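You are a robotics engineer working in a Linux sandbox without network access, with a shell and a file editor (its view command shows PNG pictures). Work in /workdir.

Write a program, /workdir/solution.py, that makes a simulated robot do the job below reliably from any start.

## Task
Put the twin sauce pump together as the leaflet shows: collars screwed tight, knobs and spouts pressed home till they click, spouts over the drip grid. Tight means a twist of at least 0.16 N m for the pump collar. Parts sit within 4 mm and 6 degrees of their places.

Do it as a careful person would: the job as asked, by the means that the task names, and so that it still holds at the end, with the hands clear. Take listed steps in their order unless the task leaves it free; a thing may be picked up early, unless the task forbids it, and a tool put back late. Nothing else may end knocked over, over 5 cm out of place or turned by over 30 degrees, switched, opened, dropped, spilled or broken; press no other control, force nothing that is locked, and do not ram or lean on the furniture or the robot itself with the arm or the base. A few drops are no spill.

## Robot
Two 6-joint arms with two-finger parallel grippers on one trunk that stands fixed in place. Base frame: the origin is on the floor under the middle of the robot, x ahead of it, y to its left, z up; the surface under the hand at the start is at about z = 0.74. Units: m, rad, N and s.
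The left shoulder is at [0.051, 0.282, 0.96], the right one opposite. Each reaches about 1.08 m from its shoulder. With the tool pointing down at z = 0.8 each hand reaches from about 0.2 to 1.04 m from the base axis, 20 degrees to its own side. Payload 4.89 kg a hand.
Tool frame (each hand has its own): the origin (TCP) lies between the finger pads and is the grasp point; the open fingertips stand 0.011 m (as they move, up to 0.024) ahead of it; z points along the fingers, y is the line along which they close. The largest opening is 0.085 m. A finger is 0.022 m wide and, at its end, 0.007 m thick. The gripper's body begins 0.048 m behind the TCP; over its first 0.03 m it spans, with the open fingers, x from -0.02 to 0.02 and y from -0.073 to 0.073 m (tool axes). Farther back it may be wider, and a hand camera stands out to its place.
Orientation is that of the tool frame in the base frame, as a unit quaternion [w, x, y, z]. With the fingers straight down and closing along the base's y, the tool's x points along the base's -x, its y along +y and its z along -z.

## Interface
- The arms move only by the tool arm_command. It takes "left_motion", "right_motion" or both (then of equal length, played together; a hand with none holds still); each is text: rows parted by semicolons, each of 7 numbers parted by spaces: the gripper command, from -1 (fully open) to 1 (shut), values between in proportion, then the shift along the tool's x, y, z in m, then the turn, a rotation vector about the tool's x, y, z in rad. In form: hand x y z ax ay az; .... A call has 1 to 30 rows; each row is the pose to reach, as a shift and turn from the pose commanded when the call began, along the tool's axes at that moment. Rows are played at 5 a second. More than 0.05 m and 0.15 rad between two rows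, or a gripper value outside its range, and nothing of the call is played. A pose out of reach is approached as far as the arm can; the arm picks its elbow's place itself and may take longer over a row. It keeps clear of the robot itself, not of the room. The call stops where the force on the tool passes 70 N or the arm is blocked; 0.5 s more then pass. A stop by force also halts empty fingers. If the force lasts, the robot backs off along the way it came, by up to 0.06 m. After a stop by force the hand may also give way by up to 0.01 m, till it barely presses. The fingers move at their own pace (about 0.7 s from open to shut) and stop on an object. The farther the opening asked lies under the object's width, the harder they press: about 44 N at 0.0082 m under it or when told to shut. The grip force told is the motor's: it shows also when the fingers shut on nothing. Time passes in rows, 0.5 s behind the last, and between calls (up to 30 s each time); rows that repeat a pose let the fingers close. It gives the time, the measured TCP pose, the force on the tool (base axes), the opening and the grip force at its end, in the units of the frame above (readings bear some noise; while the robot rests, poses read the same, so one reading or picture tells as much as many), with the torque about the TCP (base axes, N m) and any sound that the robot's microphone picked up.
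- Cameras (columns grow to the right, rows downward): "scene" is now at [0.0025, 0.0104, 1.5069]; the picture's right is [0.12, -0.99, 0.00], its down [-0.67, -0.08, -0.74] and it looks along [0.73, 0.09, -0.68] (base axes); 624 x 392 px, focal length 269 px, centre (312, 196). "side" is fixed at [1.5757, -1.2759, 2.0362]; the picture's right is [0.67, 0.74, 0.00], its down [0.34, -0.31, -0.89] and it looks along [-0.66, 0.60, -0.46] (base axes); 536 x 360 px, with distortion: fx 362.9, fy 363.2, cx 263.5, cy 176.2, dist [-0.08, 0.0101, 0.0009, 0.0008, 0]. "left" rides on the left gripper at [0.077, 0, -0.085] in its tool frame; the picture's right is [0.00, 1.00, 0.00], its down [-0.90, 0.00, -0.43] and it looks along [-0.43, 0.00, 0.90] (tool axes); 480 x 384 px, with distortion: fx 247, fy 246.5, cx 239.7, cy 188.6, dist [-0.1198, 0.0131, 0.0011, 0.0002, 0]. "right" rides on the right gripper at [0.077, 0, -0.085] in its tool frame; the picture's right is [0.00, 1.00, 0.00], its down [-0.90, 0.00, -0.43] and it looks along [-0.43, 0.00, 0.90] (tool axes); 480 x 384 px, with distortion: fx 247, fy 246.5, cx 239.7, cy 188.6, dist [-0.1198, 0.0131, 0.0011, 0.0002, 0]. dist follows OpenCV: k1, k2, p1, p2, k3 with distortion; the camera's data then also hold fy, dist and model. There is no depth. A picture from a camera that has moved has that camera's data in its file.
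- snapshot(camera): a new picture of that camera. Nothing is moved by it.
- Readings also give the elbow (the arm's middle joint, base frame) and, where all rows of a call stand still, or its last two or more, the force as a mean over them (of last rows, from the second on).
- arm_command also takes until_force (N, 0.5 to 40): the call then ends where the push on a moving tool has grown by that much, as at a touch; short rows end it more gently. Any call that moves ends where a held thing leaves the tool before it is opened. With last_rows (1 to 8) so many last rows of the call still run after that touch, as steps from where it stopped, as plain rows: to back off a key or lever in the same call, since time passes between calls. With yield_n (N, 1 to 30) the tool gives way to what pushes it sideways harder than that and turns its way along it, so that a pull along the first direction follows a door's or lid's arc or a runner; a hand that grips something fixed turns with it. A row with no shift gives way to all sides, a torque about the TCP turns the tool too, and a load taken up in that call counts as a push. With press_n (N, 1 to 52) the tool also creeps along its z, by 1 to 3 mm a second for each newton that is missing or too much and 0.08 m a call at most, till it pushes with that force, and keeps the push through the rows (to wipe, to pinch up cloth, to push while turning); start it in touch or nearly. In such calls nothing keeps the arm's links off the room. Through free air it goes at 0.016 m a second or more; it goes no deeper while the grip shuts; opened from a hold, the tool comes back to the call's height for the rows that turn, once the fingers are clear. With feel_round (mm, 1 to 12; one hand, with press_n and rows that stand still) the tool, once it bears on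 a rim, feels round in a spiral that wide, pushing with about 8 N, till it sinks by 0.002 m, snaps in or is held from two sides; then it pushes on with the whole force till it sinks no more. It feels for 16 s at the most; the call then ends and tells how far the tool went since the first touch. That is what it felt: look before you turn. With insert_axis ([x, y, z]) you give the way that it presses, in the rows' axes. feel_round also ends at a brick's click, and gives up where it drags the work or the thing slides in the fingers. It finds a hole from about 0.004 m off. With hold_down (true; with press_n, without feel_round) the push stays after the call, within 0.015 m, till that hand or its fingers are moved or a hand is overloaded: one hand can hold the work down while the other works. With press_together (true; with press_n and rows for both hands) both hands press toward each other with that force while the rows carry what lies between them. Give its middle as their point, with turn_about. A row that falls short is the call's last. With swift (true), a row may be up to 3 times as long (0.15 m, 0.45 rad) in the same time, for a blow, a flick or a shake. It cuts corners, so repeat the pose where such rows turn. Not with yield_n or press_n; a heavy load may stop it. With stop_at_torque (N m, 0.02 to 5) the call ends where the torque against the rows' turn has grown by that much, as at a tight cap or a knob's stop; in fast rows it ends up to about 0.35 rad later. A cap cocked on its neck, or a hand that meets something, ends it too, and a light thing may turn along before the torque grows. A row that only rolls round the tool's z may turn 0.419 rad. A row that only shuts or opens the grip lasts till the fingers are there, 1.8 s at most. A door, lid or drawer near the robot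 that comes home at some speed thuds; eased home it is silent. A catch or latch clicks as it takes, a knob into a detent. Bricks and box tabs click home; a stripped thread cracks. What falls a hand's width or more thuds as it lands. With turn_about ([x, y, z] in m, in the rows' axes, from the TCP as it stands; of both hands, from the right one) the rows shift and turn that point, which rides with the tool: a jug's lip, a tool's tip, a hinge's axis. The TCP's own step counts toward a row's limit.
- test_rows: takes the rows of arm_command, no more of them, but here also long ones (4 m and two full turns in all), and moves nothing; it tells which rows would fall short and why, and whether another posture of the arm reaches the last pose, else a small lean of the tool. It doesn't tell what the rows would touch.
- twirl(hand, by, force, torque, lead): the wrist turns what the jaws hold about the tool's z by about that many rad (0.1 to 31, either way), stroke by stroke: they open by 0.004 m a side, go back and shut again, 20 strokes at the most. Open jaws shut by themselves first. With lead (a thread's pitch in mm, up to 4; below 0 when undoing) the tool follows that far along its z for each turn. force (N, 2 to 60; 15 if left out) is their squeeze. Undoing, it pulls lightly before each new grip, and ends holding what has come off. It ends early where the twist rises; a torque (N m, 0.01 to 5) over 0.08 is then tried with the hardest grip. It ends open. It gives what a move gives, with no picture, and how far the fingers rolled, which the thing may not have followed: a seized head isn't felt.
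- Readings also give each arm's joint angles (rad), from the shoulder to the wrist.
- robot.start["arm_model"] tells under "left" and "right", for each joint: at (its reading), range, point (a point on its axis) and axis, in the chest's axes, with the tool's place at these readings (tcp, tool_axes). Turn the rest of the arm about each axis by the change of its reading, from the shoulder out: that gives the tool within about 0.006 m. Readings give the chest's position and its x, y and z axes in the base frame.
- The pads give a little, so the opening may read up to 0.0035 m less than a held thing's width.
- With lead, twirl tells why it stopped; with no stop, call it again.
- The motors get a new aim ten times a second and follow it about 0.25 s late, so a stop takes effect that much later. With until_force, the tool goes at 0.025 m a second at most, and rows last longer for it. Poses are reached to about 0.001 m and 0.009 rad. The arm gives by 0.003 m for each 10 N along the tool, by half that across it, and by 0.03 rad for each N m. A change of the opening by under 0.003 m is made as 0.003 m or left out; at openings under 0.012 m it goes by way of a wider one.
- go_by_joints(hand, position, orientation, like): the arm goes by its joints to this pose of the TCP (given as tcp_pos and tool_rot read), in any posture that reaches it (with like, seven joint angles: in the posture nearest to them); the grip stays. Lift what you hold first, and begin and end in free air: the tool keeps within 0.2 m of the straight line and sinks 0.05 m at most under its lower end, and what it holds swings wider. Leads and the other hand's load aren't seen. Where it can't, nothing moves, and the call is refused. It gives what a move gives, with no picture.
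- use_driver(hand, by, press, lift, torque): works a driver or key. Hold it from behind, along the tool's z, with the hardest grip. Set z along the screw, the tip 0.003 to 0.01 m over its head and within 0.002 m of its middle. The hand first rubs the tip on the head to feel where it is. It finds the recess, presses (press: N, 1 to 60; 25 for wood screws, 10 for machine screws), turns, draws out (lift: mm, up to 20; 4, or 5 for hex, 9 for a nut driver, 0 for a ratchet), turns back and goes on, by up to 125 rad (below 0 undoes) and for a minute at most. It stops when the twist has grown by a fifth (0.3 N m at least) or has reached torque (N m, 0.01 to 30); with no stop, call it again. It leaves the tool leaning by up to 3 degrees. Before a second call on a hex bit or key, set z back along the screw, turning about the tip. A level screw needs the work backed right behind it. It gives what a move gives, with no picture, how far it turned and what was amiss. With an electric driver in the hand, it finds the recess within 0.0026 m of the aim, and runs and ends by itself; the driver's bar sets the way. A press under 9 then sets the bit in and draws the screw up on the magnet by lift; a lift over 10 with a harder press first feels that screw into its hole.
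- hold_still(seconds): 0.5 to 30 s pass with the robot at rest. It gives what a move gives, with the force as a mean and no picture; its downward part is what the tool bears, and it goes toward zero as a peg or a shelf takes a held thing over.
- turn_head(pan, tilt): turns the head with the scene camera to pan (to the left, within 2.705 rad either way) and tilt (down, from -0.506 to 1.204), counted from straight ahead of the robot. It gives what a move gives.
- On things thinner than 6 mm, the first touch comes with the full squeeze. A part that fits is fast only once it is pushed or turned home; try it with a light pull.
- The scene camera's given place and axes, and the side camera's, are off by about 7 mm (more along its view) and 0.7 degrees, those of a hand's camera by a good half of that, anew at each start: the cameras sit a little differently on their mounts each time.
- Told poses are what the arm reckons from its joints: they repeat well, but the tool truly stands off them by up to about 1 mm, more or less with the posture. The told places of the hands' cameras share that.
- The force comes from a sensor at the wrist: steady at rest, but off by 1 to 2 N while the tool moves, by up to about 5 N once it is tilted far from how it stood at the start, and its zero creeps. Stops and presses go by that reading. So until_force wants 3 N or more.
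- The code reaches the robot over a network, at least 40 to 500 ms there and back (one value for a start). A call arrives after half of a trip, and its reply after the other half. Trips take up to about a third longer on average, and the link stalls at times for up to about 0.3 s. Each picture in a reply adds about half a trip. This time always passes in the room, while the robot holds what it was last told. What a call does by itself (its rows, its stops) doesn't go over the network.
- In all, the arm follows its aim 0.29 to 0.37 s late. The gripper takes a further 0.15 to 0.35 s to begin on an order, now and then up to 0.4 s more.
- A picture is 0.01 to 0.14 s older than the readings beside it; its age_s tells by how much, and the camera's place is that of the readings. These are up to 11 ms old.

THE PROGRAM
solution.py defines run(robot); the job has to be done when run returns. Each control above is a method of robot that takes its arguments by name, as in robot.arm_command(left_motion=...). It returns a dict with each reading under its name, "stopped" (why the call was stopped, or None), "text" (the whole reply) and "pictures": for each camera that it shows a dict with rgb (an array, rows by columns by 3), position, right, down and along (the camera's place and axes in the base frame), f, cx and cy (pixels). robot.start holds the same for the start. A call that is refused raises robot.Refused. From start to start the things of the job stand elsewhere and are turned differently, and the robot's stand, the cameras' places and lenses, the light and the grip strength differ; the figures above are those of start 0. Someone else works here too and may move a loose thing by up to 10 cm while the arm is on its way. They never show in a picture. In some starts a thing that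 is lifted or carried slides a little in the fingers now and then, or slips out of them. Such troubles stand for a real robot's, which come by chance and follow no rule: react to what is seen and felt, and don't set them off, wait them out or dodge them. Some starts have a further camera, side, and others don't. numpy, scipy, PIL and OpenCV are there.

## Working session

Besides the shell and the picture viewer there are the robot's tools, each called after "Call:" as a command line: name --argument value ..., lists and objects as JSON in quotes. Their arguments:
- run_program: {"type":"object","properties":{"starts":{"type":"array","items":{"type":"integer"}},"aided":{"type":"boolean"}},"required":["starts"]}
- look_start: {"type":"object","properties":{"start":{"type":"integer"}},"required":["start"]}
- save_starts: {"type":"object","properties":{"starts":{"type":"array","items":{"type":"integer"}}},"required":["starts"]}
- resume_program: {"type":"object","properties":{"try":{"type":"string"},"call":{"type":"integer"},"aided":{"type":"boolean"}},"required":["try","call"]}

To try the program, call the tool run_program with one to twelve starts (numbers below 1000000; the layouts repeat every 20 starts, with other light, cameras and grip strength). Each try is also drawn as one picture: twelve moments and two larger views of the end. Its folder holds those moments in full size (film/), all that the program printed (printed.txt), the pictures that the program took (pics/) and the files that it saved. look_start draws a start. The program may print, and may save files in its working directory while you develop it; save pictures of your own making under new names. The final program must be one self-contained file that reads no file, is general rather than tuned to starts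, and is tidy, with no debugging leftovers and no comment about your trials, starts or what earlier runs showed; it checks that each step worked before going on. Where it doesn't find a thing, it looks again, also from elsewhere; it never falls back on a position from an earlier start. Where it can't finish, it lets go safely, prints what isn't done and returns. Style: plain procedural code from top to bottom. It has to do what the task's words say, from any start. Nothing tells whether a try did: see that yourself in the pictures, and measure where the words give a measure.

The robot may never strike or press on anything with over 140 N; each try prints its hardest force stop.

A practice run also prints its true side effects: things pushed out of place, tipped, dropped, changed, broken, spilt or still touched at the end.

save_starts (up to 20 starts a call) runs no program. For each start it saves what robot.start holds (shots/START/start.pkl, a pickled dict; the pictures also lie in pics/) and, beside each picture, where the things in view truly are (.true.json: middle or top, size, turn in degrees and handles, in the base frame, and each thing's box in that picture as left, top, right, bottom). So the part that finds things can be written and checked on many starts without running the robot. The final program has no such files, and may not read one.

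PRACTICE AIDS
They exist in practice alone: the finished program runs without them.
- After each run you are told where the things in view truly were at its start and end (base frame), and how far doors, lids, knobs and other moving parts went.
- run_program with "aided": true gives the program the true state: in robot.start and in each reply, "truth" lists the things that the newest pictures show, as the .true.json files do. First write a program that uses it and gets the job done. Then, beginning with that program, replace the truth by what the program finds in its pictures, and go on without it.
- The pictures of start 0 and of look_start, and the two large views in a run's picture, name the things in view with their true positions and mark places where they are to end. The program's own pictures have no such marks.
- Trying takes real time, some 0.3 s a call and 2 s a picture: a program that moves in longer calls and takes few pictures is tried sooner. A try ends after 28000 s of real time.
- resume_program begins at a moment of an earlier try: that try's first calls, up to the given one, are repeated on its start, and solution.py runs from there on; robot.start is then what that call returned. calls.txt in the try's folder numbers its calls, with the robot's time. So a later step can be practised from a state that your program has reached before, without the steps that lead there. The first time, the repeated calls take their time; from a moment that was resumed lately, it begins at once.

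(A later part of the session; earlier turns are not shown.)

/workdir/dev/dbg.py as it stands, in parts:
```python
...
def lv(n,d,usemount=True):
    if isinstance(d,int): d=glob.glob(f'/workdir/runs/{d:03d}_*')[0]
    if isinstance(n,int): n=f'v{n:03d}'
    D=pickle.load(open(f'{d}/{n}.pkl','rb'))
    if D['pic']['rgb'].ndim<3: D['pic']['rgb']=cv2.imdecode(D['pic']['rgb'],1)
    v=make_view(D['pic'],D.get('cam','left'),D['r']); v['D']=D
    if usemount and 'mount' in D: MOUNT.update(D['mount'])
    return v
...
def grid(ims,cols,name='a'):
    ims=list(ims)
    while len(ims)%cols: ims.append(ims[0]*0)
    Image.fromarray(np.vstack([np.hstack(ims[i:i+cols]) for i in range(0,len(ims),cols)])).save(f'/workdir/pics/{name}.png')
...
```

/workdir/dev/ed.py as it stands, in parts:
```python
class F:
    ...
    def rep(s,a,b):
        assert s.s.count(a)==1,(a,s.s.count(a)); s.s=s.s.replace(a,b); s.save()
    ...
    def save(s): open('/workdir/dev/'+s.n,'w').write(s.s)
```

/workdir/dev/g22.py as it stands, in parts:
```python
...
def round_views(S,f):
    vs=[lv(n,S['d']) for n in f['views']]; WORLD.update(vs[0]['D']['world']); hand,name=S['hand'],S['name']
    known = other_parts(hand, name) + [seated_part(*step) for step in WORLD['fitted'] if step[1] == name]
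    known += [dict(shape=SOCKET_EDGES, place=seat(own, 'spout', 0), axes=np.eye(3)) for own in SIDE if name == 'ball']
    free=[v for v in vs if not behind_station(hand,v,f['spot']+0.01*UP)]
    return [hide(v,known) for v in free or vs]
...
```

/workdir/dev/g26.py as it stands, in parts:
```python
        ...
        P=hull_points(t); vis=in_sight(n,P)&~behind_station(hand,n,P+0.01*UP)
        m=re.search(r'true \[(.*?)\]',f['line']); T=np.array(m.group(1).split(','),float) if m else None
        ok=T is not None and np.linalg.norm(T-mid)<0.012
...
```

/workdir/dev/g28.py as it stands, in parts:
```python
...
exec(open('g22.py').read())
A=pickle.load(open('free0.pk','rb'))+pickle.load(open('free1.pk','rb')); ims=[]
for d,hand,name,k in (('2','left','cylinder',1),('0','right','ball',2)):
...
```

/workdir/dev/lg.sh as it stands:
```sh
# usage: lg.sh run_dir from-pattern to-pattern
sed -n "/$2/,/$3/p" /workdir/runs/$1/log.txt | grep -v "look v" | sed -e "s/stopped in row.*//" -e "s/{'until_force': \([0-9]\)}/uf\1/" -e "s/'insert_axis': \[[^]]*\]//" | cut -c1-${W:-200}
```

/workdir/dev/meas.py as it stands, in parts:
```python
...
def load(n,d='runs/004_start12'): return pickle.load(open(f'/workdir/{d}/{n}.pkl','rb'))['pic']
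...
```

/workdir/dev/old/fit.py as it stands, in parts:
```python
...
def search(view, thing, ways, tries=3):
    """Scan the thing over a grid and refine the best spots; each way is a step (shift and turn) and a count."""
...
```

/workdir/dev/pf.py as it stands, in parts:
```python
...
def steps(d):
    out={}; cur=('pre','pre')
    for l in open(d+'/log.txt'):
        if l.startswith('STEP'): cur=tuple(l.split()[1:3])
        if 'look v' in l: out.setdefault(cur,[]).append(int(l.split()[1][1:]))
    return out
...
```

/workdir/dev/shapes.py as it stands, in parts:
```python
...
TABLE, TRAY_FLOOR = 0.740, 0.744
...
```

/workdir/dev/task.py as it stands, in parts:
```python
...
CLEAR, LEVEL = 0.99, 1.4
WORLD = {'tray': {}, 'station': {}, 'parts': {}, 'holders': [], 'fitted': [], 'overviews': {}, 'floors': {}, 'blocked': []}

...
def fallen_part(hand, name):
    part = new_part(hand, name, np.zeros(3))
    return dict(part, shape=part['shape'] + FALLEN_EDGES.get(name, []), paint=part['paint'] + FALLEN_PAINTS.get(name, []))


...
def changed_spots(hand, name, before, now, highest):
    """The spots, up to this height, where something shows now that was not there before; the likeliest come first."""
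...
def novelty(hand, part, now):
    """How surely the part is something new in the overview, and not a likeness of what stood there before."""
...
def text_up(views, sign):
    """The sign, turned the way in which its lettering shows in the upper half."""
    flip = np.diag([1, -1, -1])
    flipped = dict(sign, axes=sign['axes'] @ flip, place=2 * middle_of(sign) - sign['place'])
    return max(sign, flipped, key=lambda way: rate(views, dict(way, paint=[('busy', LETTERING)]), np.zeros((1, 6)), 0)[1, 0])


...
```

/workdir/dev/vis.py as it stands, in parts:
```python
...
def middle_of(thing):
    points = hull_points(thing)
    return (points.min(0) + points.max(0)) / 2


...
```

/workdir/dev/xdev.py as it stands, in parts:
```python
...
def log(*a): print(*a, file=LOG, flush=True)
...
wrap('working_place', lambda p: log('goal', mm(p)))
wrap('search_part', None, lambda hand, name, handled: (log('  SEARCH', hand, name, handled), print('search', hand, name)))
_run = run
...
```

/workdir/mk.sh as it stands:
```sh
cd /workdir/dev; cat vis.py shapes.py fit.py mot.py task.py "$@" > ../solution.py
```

```bash
cd /workdir/dev; cat pf.py; cat > g29.py <<'E'
__name__='x'
exec(open('g22.py').read())
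for S in pickle.load(open('free0.pk','rb'))+pickle.load(open('free1.pk','rb')):
    if not S['free'] or 'fit' not in S['free'][-1]: continue
    hand,name=S['hand'],S['name']
    b,n,f0=lv(S['before'],S['d']),lv(S['now'],S['d']),lv(S['first'],S['d']); WORLD.update(n['D']['world'])
    WORLD['overviews']={hand:(f0,b)}; WORLD['blocked']=[]
    out=[]
    for f in S['free']:
        t=dict(fallen_part(hand,name),**f['fit']); mid=middle_of(t)
        m=re.search(r'true \[(.*?)\]',f['line']); T=np.array(m.group(1).split(','),float) if m else None
        ok=T is not None and np.linalg.norm(T-mid)<0.014
        nv=novelty(hand,t,n)
        s=f"{'*' if ok else ' '}{t['score']:.2f}x{nv:.2f}"
        if name=='sign' and ok:
            vs=round_views(S,f); u=text_up(vs,t); WORLD['overviews']={hand:(f0,b)}
            s+=f" flip={not np.allclose(u['axes'],t['axes'])} up={np.round(u['axes'][:,2],2)} {f['line'][-60:]}"
        out.append(s)
    ch=changed_spots(hand,name,b,n,CLEAR); ch2=changed_spots(hand,name,f0,n,TRAY_FLOOR+0.015)
    print(S['d'][-1],hand[0],name.ljust(8),' '.join(out), len(ch),len(ch2))
E
python g29.py
```

```text
exec(open('dbg.py').read())
import re
def steps(d):
    out={}; cur=('pre','pre')
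    for l in open(d+'/log.txt'):
        if l.startswith('STEP'): cur=tuple(l.split()[1:3])
        if 'look v' in l: out.setdefault(cur,[]).append(int(l.split()[1][1:]))
    return out
def tr(v,name,near):
    c=[t for t in v['D']['truth'] or [] if name in t['name'].split()]
    if not c: return None
    t=min(c,key=lambda t:np.linalg.norm(np.array(t['centre'][:2])-near[:2]))
    return t
def parfit(items,shape,D,reaches=(3,2,1.5,1.5),prior=0.05):
    """items: (view,mount,place,axes); shape(D)->shape"""
    keys=list(D); x=np.array([D[k] for k in keys],float); x0=x.copy()
    for reach in reaches:
        J=[];R=[];W=[]
        for v,m,p,A in items:
            MOUNT[v['camera']]=m; eye=(camera_pose(v)[0]-p)@A
            pts,tg=outline(shape(dict(zip(keys,x))),eye); w=p+pts@A.T; px=project(v,w); al=project(v,w+MM*tg@A.T)-px; al/=np.linalg.norm(al,axis=1,keepdims=True)
            nr=np.c_[al[:,1],-al[:,0]]; s=in_sight(v,w)
            if s.sum()<4: continue
            cols=[]
            for k in range(len(x)):
                q=outline(shape(dict(zip(keys,x+1e-4*np.eye(len(x))[k]))),eye)[0]
                cols.append(((project(v,p+q@A.T)-px)*nr).sum(1)/1e-4 if len(q)==len(pts) else 0*s)
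            o,wt=find_edges(v,px[s],nr[s],reach); J.append(np.array(cols).T[s]); R.append(o); W.append(wt)
        J,R,W=map(np.concatenate,(J,R,W)); st=np.zeros(len(x))
        for wd in (1,.6,.4,.3,.3):
            t=W**2/(1+((R-J@st)/(wd*reach))**2)**2
            st=np.linalg.solve(J.T@(J*t[:,None])+prior*len(items)*np.eye(len(x)),J.T@(R*t)-prior*len(items)*(x-x0))
        x+=st
        print({k:round(float(a),2) for k,a in zip(keys,x)},'match',round((W*np.exp(-.5*(R/.7)**2)).mean(),3))
    return dict(zip(keys,x))
0 l pan      *0.31x1.00  0.19x0.76 *0.31x1.00  0.13x0.71  0.05x0.03  0.10x0.15 3 3
1 l spring    0.03x0.15 *0.38x1.00  0.10x0.70  0.19x0.04  0.21x0.03  0.22x0.00 3 3
1 l ring      0.00x0.12 *0.57x1.00 3 3
2 l spout     0.22x0.02  0.32x0.09  0.13x0.05  0.03x0.37  0.14x0.13  0.25x0.00  0.13x0.00  0.42x0.06  0.39x0.03 3 3
3 l sign      0.13x1.00 *0.32x1.00 flip=True up=[-0.01 -0.4  -0.92] rue [0.831, 0.231, 0.775] yaw 90.0 tilt 113 z [0.744, 0.806] *0.36x1.00 flip=True up=[ 0.    0.92 -0.4 ] rue [0.831, 0.231, 0.775] yaw 90.0 tilt 113 z [0.744, 0.806]  0.04x1.00  0.05x0.68  0.08x0.00 3 3
4 l pan       0.02x1.00 *0.40x1.00  0.05x0.30  0.03x0.00  0.18x1.00 3 3
4 r sign      0.12x1.00 *0.44x1.00 flip=False up=[-0.03  1.    0.01] true [0.838, -0.3, 0.769] yaw -53.0 tilt 90 z [0.744, 0.794] 2 3
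5 l cylinder  0.07x0.03 *0.59x1.00 3 3
5 l spring   *0.21x1.00 *0.27x1.00  0.13x0.70  0.02x0.70  0.19x0.03  0.40x0.00  0.21x0.00 3 3
5 r ring     *0.24x1.00 *0.58x1.00 1 3
0 r ball      0.00x1.00 *0.40x1.00  0.35x1.00  0.05x1.00  0.30x0.00  0.13x1.00  0.16x0.00 3 3
1 r spring   *0.28x1.00 *0.30x1.00 *0.24x1.00  0.04x0.02  0.48x0.00 3 3
2 l cylinder  0.07x0.47  0.23x0.11  0.13x0.13  0.02x0.00  0.28x0.02  0.23x0.01 3 2
3 l plunger   0.07x0.13  0.19x0.06  0.07x0.26  0.15x0.06  0.24x0.00  0.21x0.00 3 3
3 l spout    *0.30x1.00 *0.27x1.00  0.12x0.70  0.11x0.62  0.19x0.61  0.22x0.00  0.33x0.11  0.17x0.24  0.31x0.03 3 3
4 l ball      0.00x1.00 *0.33x1.00  0.33x0.03  0.26x0.00  0.25x0.00  0.15x0.00  0.09x0.99 3 3
4 l spout    *0.20x0.03  0.32x0.13 *0.19x0.07  0.03x0.00  0.30x0.06  0.25x0.00  0.16x0.03  0.33x0.01  0.32x0.22 3 3
5 l ball     *0.29x1.00  0.09x0.00  0.25x0.00  0.27x0.20  0.25x0.00  0.17x0.00  0.10x0.94 3 3
5 r plunger  *0.33x1.00 *0.59x1.00 3 3
5 l spout     0.16x0.24 *0.31x1.00  0.04x0.01  0.21x0.11  0.23x0.00  0.15x0.02  0.34x0.04 3 3
```

```bash
cd /workdir/dev; python - <<'E'
from ed import F
t=F('xdev.py')
t.rep("lambda hand, name, handled: (log('  SEARCH', hand, name, handled), print('search', hand, name)))","lambda hand, start, handled: (log('  SEARCH', hand, start['name'], handled), print('search', hand, start['name'])))\nwrap('novelty', lambda n, *a: log('    NOVELTY', round(float(n), 2)))")
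t.save() if hasattr(t,'save') else None
E
cat ed.py; grep -n "SEARCH" xdev.py; cd ..; sh mk.sh xdev.py; python -m py_compile solution.py && echo ok; python -m pyflakes solution.py 2>&1 | head
```

```text
class F:
    def __init__(s,n): s.n=n; s.s=open('/workdir/dev/'+n).read()
    def rep(s,a,b):
        assert s.s.count(a)==1,(a,s.s.count(a)); s.s=s.s.replace(a,b); s.save()
    def func(s,name,new):
        import re
        m=re.search(r'^def '+name+r'\(.*?(?=^\S|\Z)',s.s[0:],re.S|re.M)
        i=s.s.index('def '+name+'(') if s.s.startswith('def '+name) else s.s.index('\ndef '+name+'(')+1
        m=re.search(r'\n(?=\S)',s.s[i:]); j=i+m.start()+1 if m else len(s.s)
        s.s=s.s[:i]+(new.strip('\n')+'\n\n\n' if new else '')+s.s[j:]; s.s=s.s.rstrip('\n')+'\n'; s.save()
    def save(s): open('/workdir/dev/'+s.n,'w').write(s.s)
70:wrap('search_part', None, lambda hand, start, handled: (log('  SEARCH', hand, start['name'], handled), print('search', hand, start['name'])))
ok
python3.13: No module named pyflakes
```

Call:
run_program --starts '[100,101,102,103,104,105]'

```text
start 100: the program ran to its end; ended at 1427 s after 697 calls; force stops 0; side effects: none; picture: runs/028_start100/film.png
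truly, at the start (base frame, m): sauce pump station middle [0.957, 0.061, 0.815], turned -90.0 degrees; pump cylinder middle [0.91, 0.44, 0.788], turned -90.0 degrees; valve ball middle [0.75, 0.355, 0.753], turned -90.0 degrees; pump spring middle [0.83, 0.44, 0.766], turned -90.0 degrees; pump plunger middle [0.91, 0.355, 0.791], turned -90.0 degrees; portion ring middle [0.75, 0.44, 0.751], turned -90.0 degrees; ketchup sign middle [0.75, 0.27, 0.765], turned -90.0 degrees; pump cylinder middle [0.91, -0.17, 0.788], turned -90.0 degrees; valve ball middle [0.75, -0.255, 0.753], turned -90.0 degrees; pump spring middle [0.83, -0.17, 0.766], turned -90.0 degrees; pump plunger middle [0.91, -0.255, 0.791], turned -90.0 degrees; portion ring middle [0.75, -0.17, 0.751], turned -90.0 degrees; mustard sign middle [0.75, -0.34, 0.765], turned -90.0 degrees; drip pan middle [0.685, 0.355, 0.754], turned -90.0 degrees; drip grid middle [0.685, -0.255, 0.76], turned -90.0 degrees; pump collar middle [0.83, 0.355, 0.752], turned -90.0 degrees
truly, at the end (base frame, m): sauce pump station middle [0.95, 0.062, 0.815], turned -93.0 degrees; pump cylinder middle [1.004, 0.124, 0.848], turned -93.0 degrees; pump plunger middle [1.004, 0.124, 0.9], turned -93.0 degrees; portion ring middle [1.004, 0.124, 0.903], turned -93.0 degrees; ketchup sign middle [1.05, 0.122, 0.896], turned -93.0 degrees; pump cylinder middle [0.996, -0.005, 0.848], turned -93.0 degrees; pump spring middle [0.996, -0.006, 0.83], turned -94.0 degrees; pump plunger middle [0.996, -0.005, 0.9], turned -94.0 degrees; portion ring middle [0.995, -0.005, 0.903], turned -93.0 degrees; mustard sign middle [1.042, -0.008, 0.896], turned -93.0 degrees; drip pan middle [0.883, 0.067, 0.764], turned -93.0 degrees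; drip grid middle [0.883, 0.067, 0.774], turned -93.0 degrees; pump collar middle [1.004, 0.124, 0.888], turned -144.0 degrees; red pump knob middle [1.004, 0.124, 0.95], turned -93.0 degrees; pump spout middle [0.916, 0.129, 0.916], turned -93.0 degrees; pump collar middle [0.996, -0.006, 0.888], turned -85.0 degrees
search right grid
All parts are fitted.

start 101: the program ran to its end; ended at 1329 s after 679 calls; force stops 0; side effects: none; picture: runs/028_start101/film.png
truly, at the start (base frame, m): sauce pump station middle [0.92, 0.049, 0.815], turned -93.0 degrees; pump cylinder middle [0.91, 0.44, 0.788], turned -90.0 degrees; valve ball middle [0.75, 0.355, 0.753], turned -90.0 degrees; pump spring middle [0.83, 0.44, 0.766], turned -90.0 degrees; pump plunger middle [0.91, 0.355, 0.791], turned -90.0 degrees; portion ring middle [0.75, 0.44, 0.751], turned -90.0 degrees; ketchup sign middle [0.75, 0.27, 0.765], turned -90.0 degrees; pump cylinder middle [0.91, -0.173, 0.788], turned -91.0 degrees; valve ball middle [0.75, -0.257, 0.753], turned -91.0 degrees; pump spring middle [0.83, -0.173, 0.766], turned -91.0 degrees; pump plunger middle [0.91, -0.258, 0.791], turned -91.0 degrees; portion ring middle [0.75, -0.172, 0.751], turned -91.0 degrees; mustard sign middle [0.749, -0.342, 0.765], turned -91.0 degrees; drip pan middle [0.685, 0.355, 0.754], turned -90.0 degrees; drip grid middle [0.685, -0.256, 0.76], turned -91.0 degrees; pump collar middle [0.83, 0.355, 0.752], turned -90.0 degrees
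truly, at the end (base frame, m): sauce pump station middle [0.914, 0.05, 0.815], turned -91.0 degrees; pump cylinder middle [0.966, 0.114, 0.848], turned -84.0 degrees; pump spring middle [0.965, 0.114, 0.83], turned -91.0 degrees; pump plunger middle [0.966, 0.114, 0.9], turned -91.0 degrees; portion ring middle [0.966, 0.114, 0.903], turned -92.0 degrees; ketchup sign middle [1.013, 0.113, 0.896], turned -91.0 degrees; pump cylinder middle [0.963, -0.016, 0.848], turned -93.0 degrees; pump spring middle [0.962, -0.016, 0.83], turned -92.0 degrees; pump plunger middle [0.963, -0.016, 0.9], turned -91.0 degrees; portion ring middle [0.963, -0.015, 0.903], turned -103.0 degrees; mustard sign middle [1.009, -0.017, 0.896], turned -91.0 degrees; drip pan middle [0.846, 0.052, 0.764], turned -91.0 degrees; drip grid middle [0.845, 0.052, 0.774], turned -91.0 degrees; pump collar middle [0.966, 0.114, 0.888], turned -83.0 degrees; red pump knob middle [0.966, 0.114, 0.95], turned -92.0 degrees; pump spout middle [0.878, 0.116, 0.916], turned -92.0 degrees
All parts are fitted.

start 102: the program ran to its end; ended at 1329 s after 705 calls; force stops 0; side effects: none; picture: runs/028_start102/film.png
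truly, at the start (base frame, m): sauce pump station middle [0.888, 0.058, 0.815], turned -95.0 degrees; pump cylinder middle [0.899, 0.448, 0.788], turned -87.0 degrees; valve ball middle [0.744, 0.354, 0.753], turned -87.0 degrees; pump spring middle [0.819, 0.443, 0.766], turned -87.0 degrees; pump plunger middle [0.904, 0.363, 0.791], turned -87.0 degrees; portion ring middle [0.739, 0.439, 0.751], turned -87.0 degrees; ketchup sign middle [0.748, 0.269, 0.765], turned -87.0 degrees; pump cylinder middle [0.905, -0.171, 0.788], turned -87.0 degrees; valve ball middle [0.749, -0.263, 0.753], turned -87.0 degrees; pump spring middle [0.825, -0.175, 0.766], turned -87.0 degrees; pump plunger middle [0.909, -0.256, 0.791], turned -87.0 degrees; portion ring middle [0.745, -0.179, 0.751], turned -87.0 degrees; mustard sign middle [0.753, -0.348, 0.765], turned -87.0 degrees; drip pan middle [0.679, 0.351, 0.754], turned -87.0 degrees; drip grid middle [0.684, -0.266, 0.76], turned -87.0 degrees; pump collar middle [0.824, 0.358, 0.752], turned -87.0 degrees
truly, at the end (base frame, m): sauce pump station middle [0.882, 0.057, 0.815], turned -91.0 degrees; pump cylinder middle [0.933, 0.121, 0.848], turned -91.0 degrees; pump spring middle [0.932, 0.122, 0.83], turned -87.0 degrees; pump plunger middle [0.934, 0.121, 0.9], turned -91.0 degrees; portion ring middle [0.933, 0.121, 0.903], turned -15.0 degrees; ketchup sign middle [0.98, 0.12, 0.896], turned -91.0 degrees; pump cylinder middle [0.932, -0.008, 0.848], turned -94.0 degrees; pump plunger middle [0.932, -0.008, 0.9], turned -92.0 degrees; portion ring middle [0.931, -0.008, 0.903], turned -92.0 degrees; mustard sign middle [0.977, -0.01, 0.896], turned -91.0 degrees; drip pan middle [0.815, 0.058, 0.767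], turned -91.0 degrees; drip grid middle [0.815, 0.059, 0.777], turned -91.0 degrees; pump collar middle [0.934, 0.122, 0.888], turned -86.0 degrees; red pump knob middle [0.934, 0.121, 0.95], turned -91.0 degrees; pump spout middle [0.846, 0.123, 0.916], turned -90.0 degrees; pump collar middle [0.931, -0.008, 0.888], turned -86.0 degrees
search right cylinder
All parts are fitted.

start 103: the program ran to its end; ended at 1340 s after 676 calls; force stops 0; side effects: none; picture: runs/028_start103/film.png
truly, at the start (base frame, m): sauce pump station middle [0.893, 0.06, 0.815], turned -95.0 degrees; pump cylinder middle [0.91, 0.44, 0.788], turned -90.0 degrees; valve ball middle [0.75, 0.355, 0.753], turned -90.0 degrees; pump spring middle [0.83, 0.44, 0.766], turned -90.0 degrees; pump plunger middle [0.91, 0.355, 0.791], turned -90.0 degrees; portion ring middle [0.75, 0.44, 0.751], turned -90.0 degrees; ketchup sign middle [0.75, 0.27, 0.765], turned -90.0 degrees; pump cylinder middle [0.91, -0.17, 0.788], turned -90.0 degrees; valve ball middle [0.75, -0.255, 0.753], turned -90.0 degrees; pump spring middle [0.83, -0.17, 0.766], turned -90.0 degrees; pump plunger middle [0.91, -0.255, 0.791], turned -90.0 degrees; portion ring middle [0.75, -0.17, 0.751], turned -90.0 degrees; mustard sign middle [0.75, -0.34, 0.765], turned -90.0 degrees; drip pan middle [0.685, 0.355, 0.754], turned -90.0 degrees; drip grid middle [0.685, -0.255, 0.76], turned -90.0 degrees; pump collar middle [0.83, 0.355, 0.752], turned -90.0 degrees
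truly, at the end (base frame, m): sauce pump station middle [0.889, 0.066, 0.815], turned -89.0 degrees; pump cylinder middle [0.937, 0.132, 0.848], turned -89.0 degrees; pump spring middle [0.937, 0.132, 0.83], turned -89.0 degrees; pump plunger middle [0.938, 0.133, 0.9], turned -84.0 degrees; portion ring middle [0.937, 0.132, 0.903], turned -88.0 degrees; ketchup sign middle [0.983, 0.133, 0.896], turned -89.0 degrees; pump cylinder middle [0.941, 0.002, 0.848], turned -88.0 degrees; pump plunger middle [0.941, 0.003, 0.9], turned -78.0 degrees; portion ring middle [0.94, 0.003, 0.903], turned -87.0 degrees; mustard sign middle [0.988, 0.004, 0.896], turned -89.0 degrees; drip pan middle [0.822, 0.065, 0.764], turned -89.0 degrees; drip grid middle [0.821, 0.065, 0.774], turned -88.0 degrees; pump collar middle [0.938, 0.133, 0.888], turned -82.0 degrees; red pump knob middle [0.938, 0.133, 0.95], turned -88.0 degrees; pump spout middle [0.85, 0.13, 0.916], turned -88.0 degrees; pump collar middle [0.941, 0.003, 0.888], turned -81.0 degrees
All parts are fitted.

start 104: the program ran to its end; ended at 1378 s after 676 calls; force stops 0; side effects: none; picture: runs/028_start104/film.png
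truly, at the start (base frame, m): sauce pump station middle [0.957, 0.048, 0.815], turned -92.0 degrees; pump cylinder middle [0.912, 0.439, 0.788], turned -90.0 degrees; valve ball middle [0.752, 0.354, 0.753], turned -90.0 degrees; pump spring middle [0.832, 0.439, 0.766], turned -90.0 degrees; pump plunger middle [0.912, 0.354, 0.791], turned -90.0 degrees; portion ring middle [0.752, 0.439, 0.751], turned -90.0 degrees; ketchup sign middle [0.753, 0.269, 0.765], turned -90.0 degrees; pump cylinder middle [0.91, -0.17, 0.788], turned -90.0 degrees; valve ball middle [0.75, -0.255, 0.753], turned -90.0 degrees; pump spring middle [0.83, -0.17, 0.766], turned -90.0 degrees; pump plunger middle [0.91, -0.255, 0.791], turned -90.0 degrees; portion ring middle [0.75, -0.17, 0.751], turned -90.0 degrees; mustard sign middle [0.75, -0.34, 0.765], turned -90.0 degrees; drip pan middle [0.687, 0.354, 0.754], turned -90.0 degrees; drip grid middle [0.685, -0.255, 0.76], turned -90.0 degrees; pump collar middle [0.832, 0.354, 0.752], turned -90.0 degrees
truly, at the end (base frame, m): sauce pump station middle [0.953, 0.052, 0.815], turned -91.0 degrees; pump cylinder middle [1.004, 0.116, 0.848], turned -91.0 degrees; pump spring middle [1.005, 0.117, 0.83], turned -90.0 degrees; pump plunger middle [1.005, 0.115, 0.9], turned -91.0 degrees; portion ring middle [1.005, 0.115, 0.903], turned -90.0 degrees; ketchup sign middle [1.05, 0.115, 0.896], turned -92.0 degrees; pump plunger middle [1.002, -0.015, 0.9], turned -91.0 degrees; portion ring middle [1.002, -0.015, 0.903], turned -91.0 degrees; mustard sign middle [1.047, -0.016, 0.896], turned -91.0 degrees; drip pan middle [0.886, 0.053, 0.764], turned -91.0 degrees; drip grid middle [0.886, 0.054, 0.774], turned -91.0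 degrees; pump collar middle [1.004, 0.116, 0.888], turned -86.0 degrees; red pump knob middle [1.005, 0.115, 0.95], turned -91.0 degrees; pump spout middle [0.916, 0.117, 0.916], turned -90.0 degrees; pump collar middle [1.002, -0.014, 0.888], turned -84.0 degrees; yellow pump knob middle [1.002, -0.015, 0.95], turned -91.0 degrees
All parts are fitted.

start 105: the program ran to its end; ended at 1449 s after 745 calls; force stops 0; side effects: none; picture: runs/028_start105/film.png
truly, at the start (base frame, m): sauce pump station middle [0.947, 0.061, 0.815], turned -93.0 degrees; pump cylinder middle [0.91, 0.44, 0.788], turned -90.0 degrees; valve ball middle [0.75, 0.355, 0.753], turned -90.0 degrees; pump spring middle [0.83, 0.44, 0.766], turned -90.0 degrees; pump plunger middle [0.91, 0.355, 0.791], turned -90.0 degrees; portion ring middle [0.75, 0.44, 0.751], turned -90.0 degrees; ketchup sign middle [0.75, 0.27, 0.765], turned -90.0 degrees; pump cylinder middle [0.91, -0.17, 0.788], turned -90.0 degrees; valve ball middle [0.75, -0.255, 0.753], turned -90.0 degrees; pump spring middle [0.83, -0.17, 0.766], turned -90.0 degrees; pump plunger middle [0.91, -0.255, 0.791], turned -90.0 degrees; portion ring middle [0.75, -0.17, 0.751], turned -90.0 degrees; mustard sign middle [0.75, -0.34, 0.765], turned -90.0 degrees; drip pan middle [0.685, 0.355, 0.754], turned -90.0 degrees; drip grid middle [0.685, -0.255, 0.76], turned -90.0 degrees; pump collar middle [0.83, 0.355, 0.752], turned -90.0 degrees
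truly, at the end (base frame, m): sauce pump station middle [0.943, 0.051, 0.815], turned -93.0 degrees; pump cylinder middle [0.996, 0.113, 0.848], turned -92.0 degrees; pump spring middle [0.996, 0.113, 0.83], turned -83.0 degrees; pump plunger middle [0.996, 0.113, 0.9], turned -93.0 degrees; portion ring middle [0.997, 0.113, 0.903], turned -80.0 degrees; ketchup sign middle [1.042, 0.111, 0.896], turned -93.0 degrees; pump cylinder middle [0.99, -0.017, 0.848], turned -100.0 degrees; pump spring middle [0.988, -0.017, 0.83], turned -94.0 degrees; pump plunger middle [0.99, -0.017, 0.9], turned -94.0 degrees; portion ring middle [0.989, -0.016, 0.903], turned -93.0 degrees; mustard sign middle [1.035, -0.018, 0.896], turned -93.0 degrees; drip pan middle [0.875, 0.054, 0.764], turned -93.0 degrees; drip grid middle [0.877, 0.056, 0.774], turned -93.0 degrees; pump collar middle [0.996, 0.113, 0.888], turned 144.0 degrees; red pump knob middle [0.996, 0.113, 0.95], turned -93.0 degrees; pump spout middle [0.908, 0.118, 0.916], turned -93.0 degrees
SLIP call 72 [array([666.2, 248.9, 818.6])] stopped in row 8 (left hand): 
search left pan
slide right grid [ 0.   0.  -3.6]
All parts are fitted.
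```

```bash
cd /workdir/dev; W=190 sh lg.sh 028_start102 "STEP left pan" "STEP left cyl"; echo; W=190 sh lg.sh 028_start102 "STEP right cyl" "STEP left ball"; echo;  W=190 sh lg.sh 028_start100 "STEP right grid" "STEP left cyl"; ls ../runs/028_start102 | grep -v "^v\|^state"; grep -i "pan\|grid" ../runs/028_start102/*.txt | grep -v log.txt | head
```

```text
STEP left pan call 57 t 130.3
  overview
    locate pan 0.008 [679.2 348.6 744. ] [0. 0. 3.] s 0.50 m 0.50 n 187 
     65 left uf5 [669.2 446.8 812.9] F [0.7, 0.3, 0.9] o 0.0217 g 0.0  
    locate pan 0.008 [678.9 348.6 744. ] [0. 0. 3.] s 0.51 m 0.51 n 130 
     68 left uf5 [668.8 447.1 776.6] F [0.2, 0.0, 0.4] o 0.0217 g 0.0  
  take [  1.7 -98.5  33. ] o 0.0028 [  0.3 -11.5   3. ]
     75 left uf5 [664.3 143.9 804.2] F [0.0, 0.0, 0.0] o 0.0028 g 42.3  
     81 left uf5 [663.3 144.  793.4] F [-0.3, 0.1, 1.5] o 0.0028 g 42.9 
      foot [-71.4  -0.8  20.6]
     85 left uf5 [619.8  47.1 779.4] F [0.9, 0.0, 0.2] o 0.0851 g 0.0  
     86 left uf4 [629.7  47.  779.1] F [0.2, 0.3, -0.7] o 0.0851 g 0.1  
    locate pan 0.003 [670.4  45.5 754.9] [-0.   0.8 -0.6] s 0.29 m 0.29 n 186 
  SEATED left pan True
STEP right grid call 91 t 186.4
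  overview
    locate grid 0.008 [ 684.6 -267.8  744.5] [0.  0.  2.6] s 0.56 m 0.58 n 120 
     99 right uf5 [ 680.1 -267.3  826.5] F [-0.6, 0.3, 0.3] o 0.0304 g 0.1  
    locate grid 0.008 [ 684.2 -267.4  744.7] [0.  0.  2.6] s 0.54 m 0.55 n 120 
     102 right uf5 [ 679.6 -267.8  785.8] F [-0.3, 0.6, -0.5] o 0.0304 g 0.2  
  take [ 3.7  0.  41.2] o 0.0119 [  0.3 -11.5   2.6]
     109 right uf5 [666.2  46.5 825.6] F [-0.5, 0.4, -1.5] o 0.0119 g 47.6  
     115 right uf5 [667.   47.1 804.3] F [-0.7, 0.3, -1.7] o 0.0119 g 47.9 
      foot [-66.8   0.1  22.8]
    locate grid 0.003 [674.9  47.6 758. ] [ 0.1 -0.3 -0.4] s 0.37 m 0.55 n 120 
  SEATED right grid True
STEP left cylinder call 121 t 233.3

STEP right cylinder call 150 t 283.3
  overview
    locate cylinder 0.008 [ 898.8 -167.6  744.3] [0.  0.  3.1] s 0.02 m 0.08 n 169 
  take None
  SEARCH right cylinder False
    locate cylinder 0.15 [ 867.8 -198.   744.5] [0.  0.  3.1] s 0.62 m 0.65 n 588 
    locate cylinder 0.008 [ 867.6 -197.9  744.6] [0.  0.  3.1] s 0.67 m 0.68 n 169 
     180 right uf5 [ 867.8 -197.8  839.5] F [-1.0, -0.1, 0.0] o 0.0623 g 0.1  
  take [ 0.3  0.1 95. ] o 0.0441 [0.  0.  3.1]
    locate station 0.004 [738.7  46.  740.8] [ 0.  0. -1.] s 0.49 m 0.49 n 503 
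     188 right uf5 [787.4 -19.4 993.4] F [-1.1, 0.2, -0.6] o 0.0441 g 47.2  
     194 right uf5 [787.5 -20.4 911.9] F [-1.0, 0.5, -0.4] o 0.0441 g 47.6  
      foot [ 50.4 -65.3  76.1]
    locate tray 0.008 [782.7 -21.9 808.8] [0. 0. 0.] s 0.21 m 0.21 n 28 
    locate tray 0.005 [787.8 -19.9 808.8] [0. 0. 0.] s 0.65 m 0.65 n 45 
  SEATED right cylinder True
STEP left ball call 200 t 361.7

STEP right grid call 91 t 201.6
  overview
    locate grid 0.008 [ 685.5 -255.5  744.7] [ 0.  0. -0.] s 0.57 m 0.57 n 120 
     99 right uf5 [ 680.6 -255.9  826.8] F [-0.4, -0.3, -0.2] o 0.03 g 0.1  
    locate grid 0.008 [ 687.8 -255.5  744.7] [0.  0.  0.2] s 0.28 m 0.38 n 114 
     102 right uf5 [ 683.1 -256.1  795.3] F [0.3, 0.5, 1.4] o 0.03 g 0.3 
  take None
  SEARCH right grid False
    locate grid 0.15 [ 687.5 -285.7  744.8] [0.  0.  0.3] s 0.60 m 0.60 n 458 
    locate grid 0.008 [ 687.5 -284.6  744.9] [0.  0.  0.3] s 0.55 m 0.55 n 120 
     126 right uf5 [ 682.6 -284.6  827.2] F [0.5, 0.3, 0.0] o 0.0295 g 0.0  
    locate grid 0.008 [ 687.8 -286.1  745.1] [0.  0.  0.2] s 0.52 m 0.52 n 120 
     129 right uf5 [ 683.1 -286.4  786.1] F [-0.8, 0.3, -0.2] o 0.0295 g 0.2  
  take [ 3.4  0.  41.2] o 0.012 [  0.  -11.5   0.2]
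     136 right uf5 [669.2  54.3 826.4] F [-0.2, 0.2, -1.3] o 0.012 g 51.5  
     142 right uf5 [668.6  54.4 816.2] F [0.3, 0.6, 0.0] o 0.012 g 50.7 
      foot [-68.2   0.5  33.9]
     143 right {'press_n': 8, , 'feel_round': 4} [670.2  54.5 800.3] F [0.5, 0.3, -0.3] o 0.012 g 50.5 
      foot [-66.1   0.5  18.1]
    locate grid 0.003 [673.4  54.8 760.8] [-0.2 -0.1 -3.4] s 0.66 m 0.66 n 120 
  SEATED right grid True
STEP left cylinder call 149 t 301.8
calls.txt
film
film.png
log.txt
pics
printed.txt
solution.py
```

View /workdir/runs/028_start102/film.png

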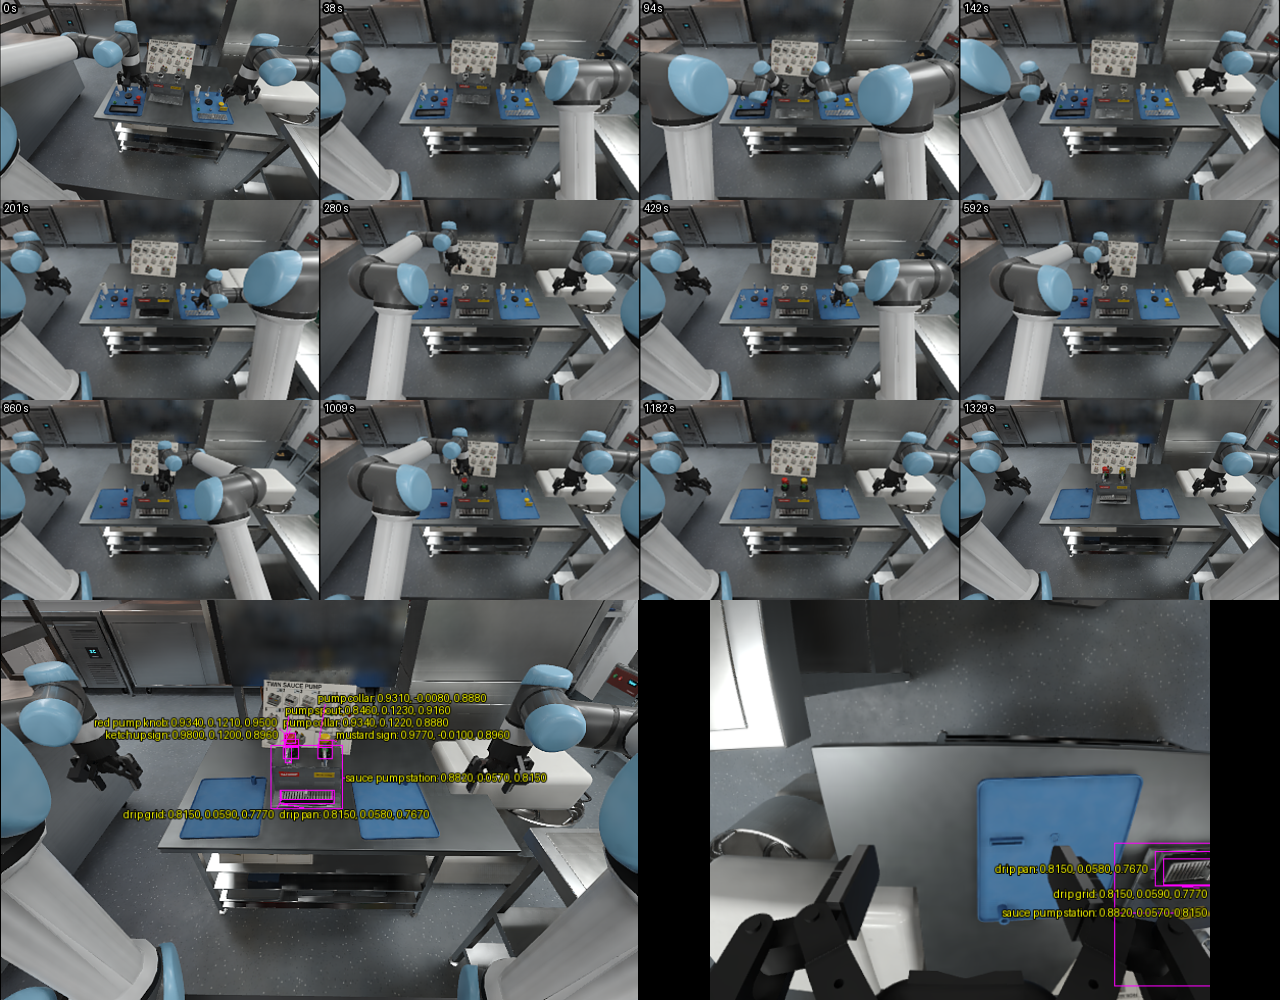

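```bash
cd /workdir/dev; cat dbg.py; grep -h "locate pan 0.003" ../runs/02[0-8]*/log.txt | cut -c1-200 | awk '{print}' | sed 's/ z \[.*//' | tail -50; grep -n "look v" ../runs/028_start102/log.txt | sed -n 12,28p
```

```text
import sys,pickle,glob,time
from PIL import Image
for f in ('vis','shapes','fit','mot','task'): exec(open(f'/workdir/dev/{f}.py').read())
def lv(n,d,usemount=True):
    if isinstance(d,int): d=glob.glob(f'/workdir/runs/{d:03d}_*')[0]
    if isinstance(n,int): n=f'v{n:03d}'
    D=pickle.load(open(f'{d}/{n}.pkl','rb'))
    if D['pic']['rgb'].ndim<3: D['pic']['rgb']=cv2.imdecode(D['pic']['rgb'],1)
    v=make_view(D['pic'],D.get('cam','left'),D['r']); v['D']=D
    if usemount and 'mount' in D: MOUNT.update(D['mount'])
    return v
def show(tag, t):
    print(tag, np.round(t['place'] / MM, 1), np.round(np.degrees(Rot.from_matrix(t['axes']).as_rotvec()), 2), 'match', round(t['match'], 2), t['count'])
def overlay(v,items,size=400,pad=12,full=False):
    items=[(t['shape'],t['place'],t['axes']) if isinstance(t,dict) else t for t in items]
    px=np.concatenate([edge_samples(v,*it)[1] for it in items]+[np.zeros((0,2))])
    if full or len(px)==0: c=np.array([240,192]); half=240
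    else: c=(px.min(0)+px.max(0))/2; half=(px.max(0)-px.min(0)).max()/2+pad
    s=size/(2*half); M=np.array([[-s,0,size/2+s*c[0]],[0,-s,size/2+s*c[1]]])
    im=cv2.warpAffine(v['rgb'],M,(size,size),flags=cv2.INTER_CUBIC)
    for p in px@M[:,:2].T+M[:,2]: cv2.circle(im,(int(p[0]*8),int(p[1]*8)),7,(0,255,0),-1,cv2.LINE_AA,3)
    return im[size//10:-size//10] if full else im
def grid(ims,cols,name='a'):
    ims=list(ims)
    while len(ims)%cols: ims.append(ims[0]*0)
    Image.fromarray(np.vstack([np.hstack(ims[i:i+cols]) for i in range(0,len(ims),cols)])).save(f'/workdir/pics/{name}.png')
def plane(v,o,a,b,na,nb,res=0.2,tick=10):
    A,B=np.meshgrid(np.arange(*na,res),np.arange(nb[1],nb[0],-res)); P=np.array(o)+MM*(A[...,None]*a+B[...,None]*b)
    im=np.ascontiguousarray(cv2.remap(v['rgb'],project(v,P).astype(np.float32),None,cv2.INTER_CUBIC))
    for t in np.arange(np.ceil(na[0]/tick),na[1]/tick)*tick:
        X=int((t-na[0])/res); im[:,X]=im[:,X]*0.7+[0,76,0]; cv2.putText(im,f'{t:.0f}',(X+2,12),0,0.35,(255,255,0))
    for t in np.arange(np.ceil(nb[0]/tick),nb[1]/tick)*tick:
        Y=min(int((nb[1]-t)/res),len(im)-1); im[Y]=im[Y]*0.7+[0,76,0]; cv2.putText(im,f'{t:.0f}',(2,Y-2),0,0.35,(255,255,0))
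    return im
def pack(ims,W=1600,name='a'):
    x=y=h=0; out=np.zeros((3000,W,3),np.uint8)
    for im in ims:
        if x+im.shape[1]>W: x=0;y+=h+4;h=0
        out[y:y+im.shape[0],x:x+im.shape[1]]=im; x+=im.shape[1]+4; h=max(h,im.shape[0])
    Image.fromarray(out[:y+h]).save(f'/workdir/pics/{name}.png')
DS=[f'/workdir/runs/015_start{s}' for s in (0,2,3,7,10,13,16,17,25,34)]
def up(v,s=1):
    im=np.ascontiguousarray(v['rgb'][::-1,::-1])
    return im if s==1 else cv2.resize(im,None,fx=s,fy=s,interpolation=cv2.INTER_AREA)
OFF = dict(pan=(-225, 0), grid=(-225, 0), cylinder=(0, 85), ball=(-160, 0), spring=(-80, 85), plunger=(0, 0), collar=(-80, 0), ring=(-160, 85), knob=(-102.5, -85), sign=(-160, -85), spout=(10, -85))
def true_parts(d,hand):
    T=pickle.load(open(d+'/truth0.pk','rb')); sg=1 if hand=='left' else -1
    ts=[t for t in T if t['name'].split()[-1] in OFF and t['centre'][1]*sg>0.1]
    A=np.array([OFF[t['name'].split()[-1]] for t in ts])*MM; B=np.array([t['centre'][:2] for t in ts])
    a,b=(A-A.mean(0))@[1,1j],(B-B.mean(0))@[1,1j]; R=turn(UP*np.angle((b*a.conj()).sum()))
    return {n:(np.r_[B.mean(0),0.744]+R@np.r_[np.array(o)*MM-A.mean(0),0],R) for n,o in OFF.items() if n!=('grid' if sg>0 else 'pan')}
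def true_station(d):
    t=[t for t in pickle.load(open(d+'/truth0.pk','rb')) if 'station' in t['name']][0]
    return np.r_[t['centre'][:2],0.74],turn(UP*np.radians(t['yaw']+90))
import os
REF=pickle.load(open('/workdir/dev/ref.pk','rb')) if os.path.exists('/workdir/dev/ref.pk') else {}
def dv(n,d):
    v=lv(n,d,False); MOUNT[v['camera']]=REF[d,v['camera']].copy(); return v
    locate pan 0.003 [669.7  52.1 755.1] [ 0.1  1.5 -2.5] s 0.47 m 0.47 n 186 | true [0.673, 0.052, 0.764] yaw -93.0 tilt 0
    locate pan 0.003 [667.8  50.8 755.1] [-0.8  0.5  0.5] s 0.36 m 0.36 n 186 | true [0.669, 0.051, 0.764] yaw -90.0 tilt 0
    locate pan 0.003 [670.5  46.8 754.8] [-0.   1.8 -0.7] s 0.41 m 0.41 n 186 | true [0.673, 0.047, 0.764] yaw -91.0 tilt 0
    locate pan 0.003 [668.8  50.5 755. ] [-0.4  1.3 -1.1] s 0.43 m 0.43 n 186 | true [0.672, 0.05, 0.764] yaw -91.0 tilt 0
    locate pan 0.003 [668.2  47.8 755.5] [ 0.   1.5 -0.6] s 0.47 m 0.47 n 186 | true [0.672, 0.048, 0.764] yaw -91.0 tilt 0
    locate pan 0.003 [670.5  51.4 753.8] [ 0.3  0.5 -2.6] s 0.34 m 0.34 n 186 | true [0.672, 0.052, 0.764] yaw -93.0 tilt 0
    locate pan 0.003 [669.8  51.2 753.9] [ 0.   1.2 -2.2] s 0.39 m 0.39 n 186 | true [0.672, 0.051, 0.764] yaw -92.0 tilt 0
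    locate pan 0.003 [670.2  50.3 754.1] [-0.2  1.2 -0.3] s 0.39 m 0.39 n 186 | true [0.673, 0.05, 0.764] yaw -90.0 tilt 0
    locate pan 0.003 [668.7  52.3 754.7] [-0.2  1.4 -2.5] s 0.43 m 0.43 n 186 | true [0.671, 0.052, 0.764] yaw -92.0 tilt 0
    locate pan 0.003 [667.5  47.8 755.2] [-0.   1.3 -1.5] s 0.51 m 0.51 n 186 | true [0.671, 0.048, 0.764] yaw -92.0 tilt 0
    locate pan 0.003 [675.1  49.1 753.9] [-0.2  0.6 -0.4] s 0.38 m 0.39 n 186 | true [0.677, 0.049, 0.764] yaw -90.0 tilt 0
    locate pan 0.003 [668.   49.6 755.5] [0.  1.  0.8] s 0.41 m 0.41 n 186 | true [0.671, 0.05, 0.764] yaw -90.0 tilt 0
    locate pan 0.003 [669.5  50.8 754.1] [-0.1  1.2 -1.8] s 0.40 m 0.40 n 186 | true [0.672, 0.051, 0.764] yaw -92.0 tilt 0
    locate pan 0.003 [670.8  53.  754.6] [-0.3  1.1 -3.5] s 0.46 m 0.46 n 186 
    locate pan 0.003 [670.2  48.5 755.3] [-0.2  1.3 -1.6] s 0.41 m 0.41 n 186 
    locate pan 0.003 [670.4  45.5 754.9] [-0.   0.8 -0.6] s 0.29 m 0.29 n 186 
    locate pan 0.003 [670.1  49.5 755. ] [ 0.3  0.  -0.3] s 0.42 m 0.42 n 186 
    locate pan 0.003 [671.4  51.9 754.5] [-0.1 -0.2 -1.8] s 0.46 m 0.46 n 186 
    locate pan 0.003 [669.2  49.1 755.6] [ 0.5 -0.8 -0.6] s 0.44 m 0.44 n 186 
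37:   look v012 left call 28
39:   look v013 left call 30
41:   look v014 right call 33
43:   look v015 right call 35
47:   look v016 left call 49
49:   look v017 left call 51
51:   look v018 right call 54
53:   look v019 right call 56
56:   look v020 left call 60
58:   look v021 left call 63
61:   look v022 left call 66
65:   look v023 left call 73
71:   look v024 left call 89
75:   look v025 right call 94
77:   look v026 right call 97
80:   look v027 right call 100
84:   look v028 right call 107
```

```bash
cd /workdir/dev; cat > g30.py <<'E'
exec(open('lib.py').read())
ims=[]
for s in (102,101):
    d=f'/workdir/runs/028_start{s}'; st=steps(d)
    for n in (st['left','pan'][-1], st['right','grid'][-1]):
        ims.append(up(lv(n,d),1.6))
grid(ims,2)
E
python g30.py
```

```text
(no output)
```

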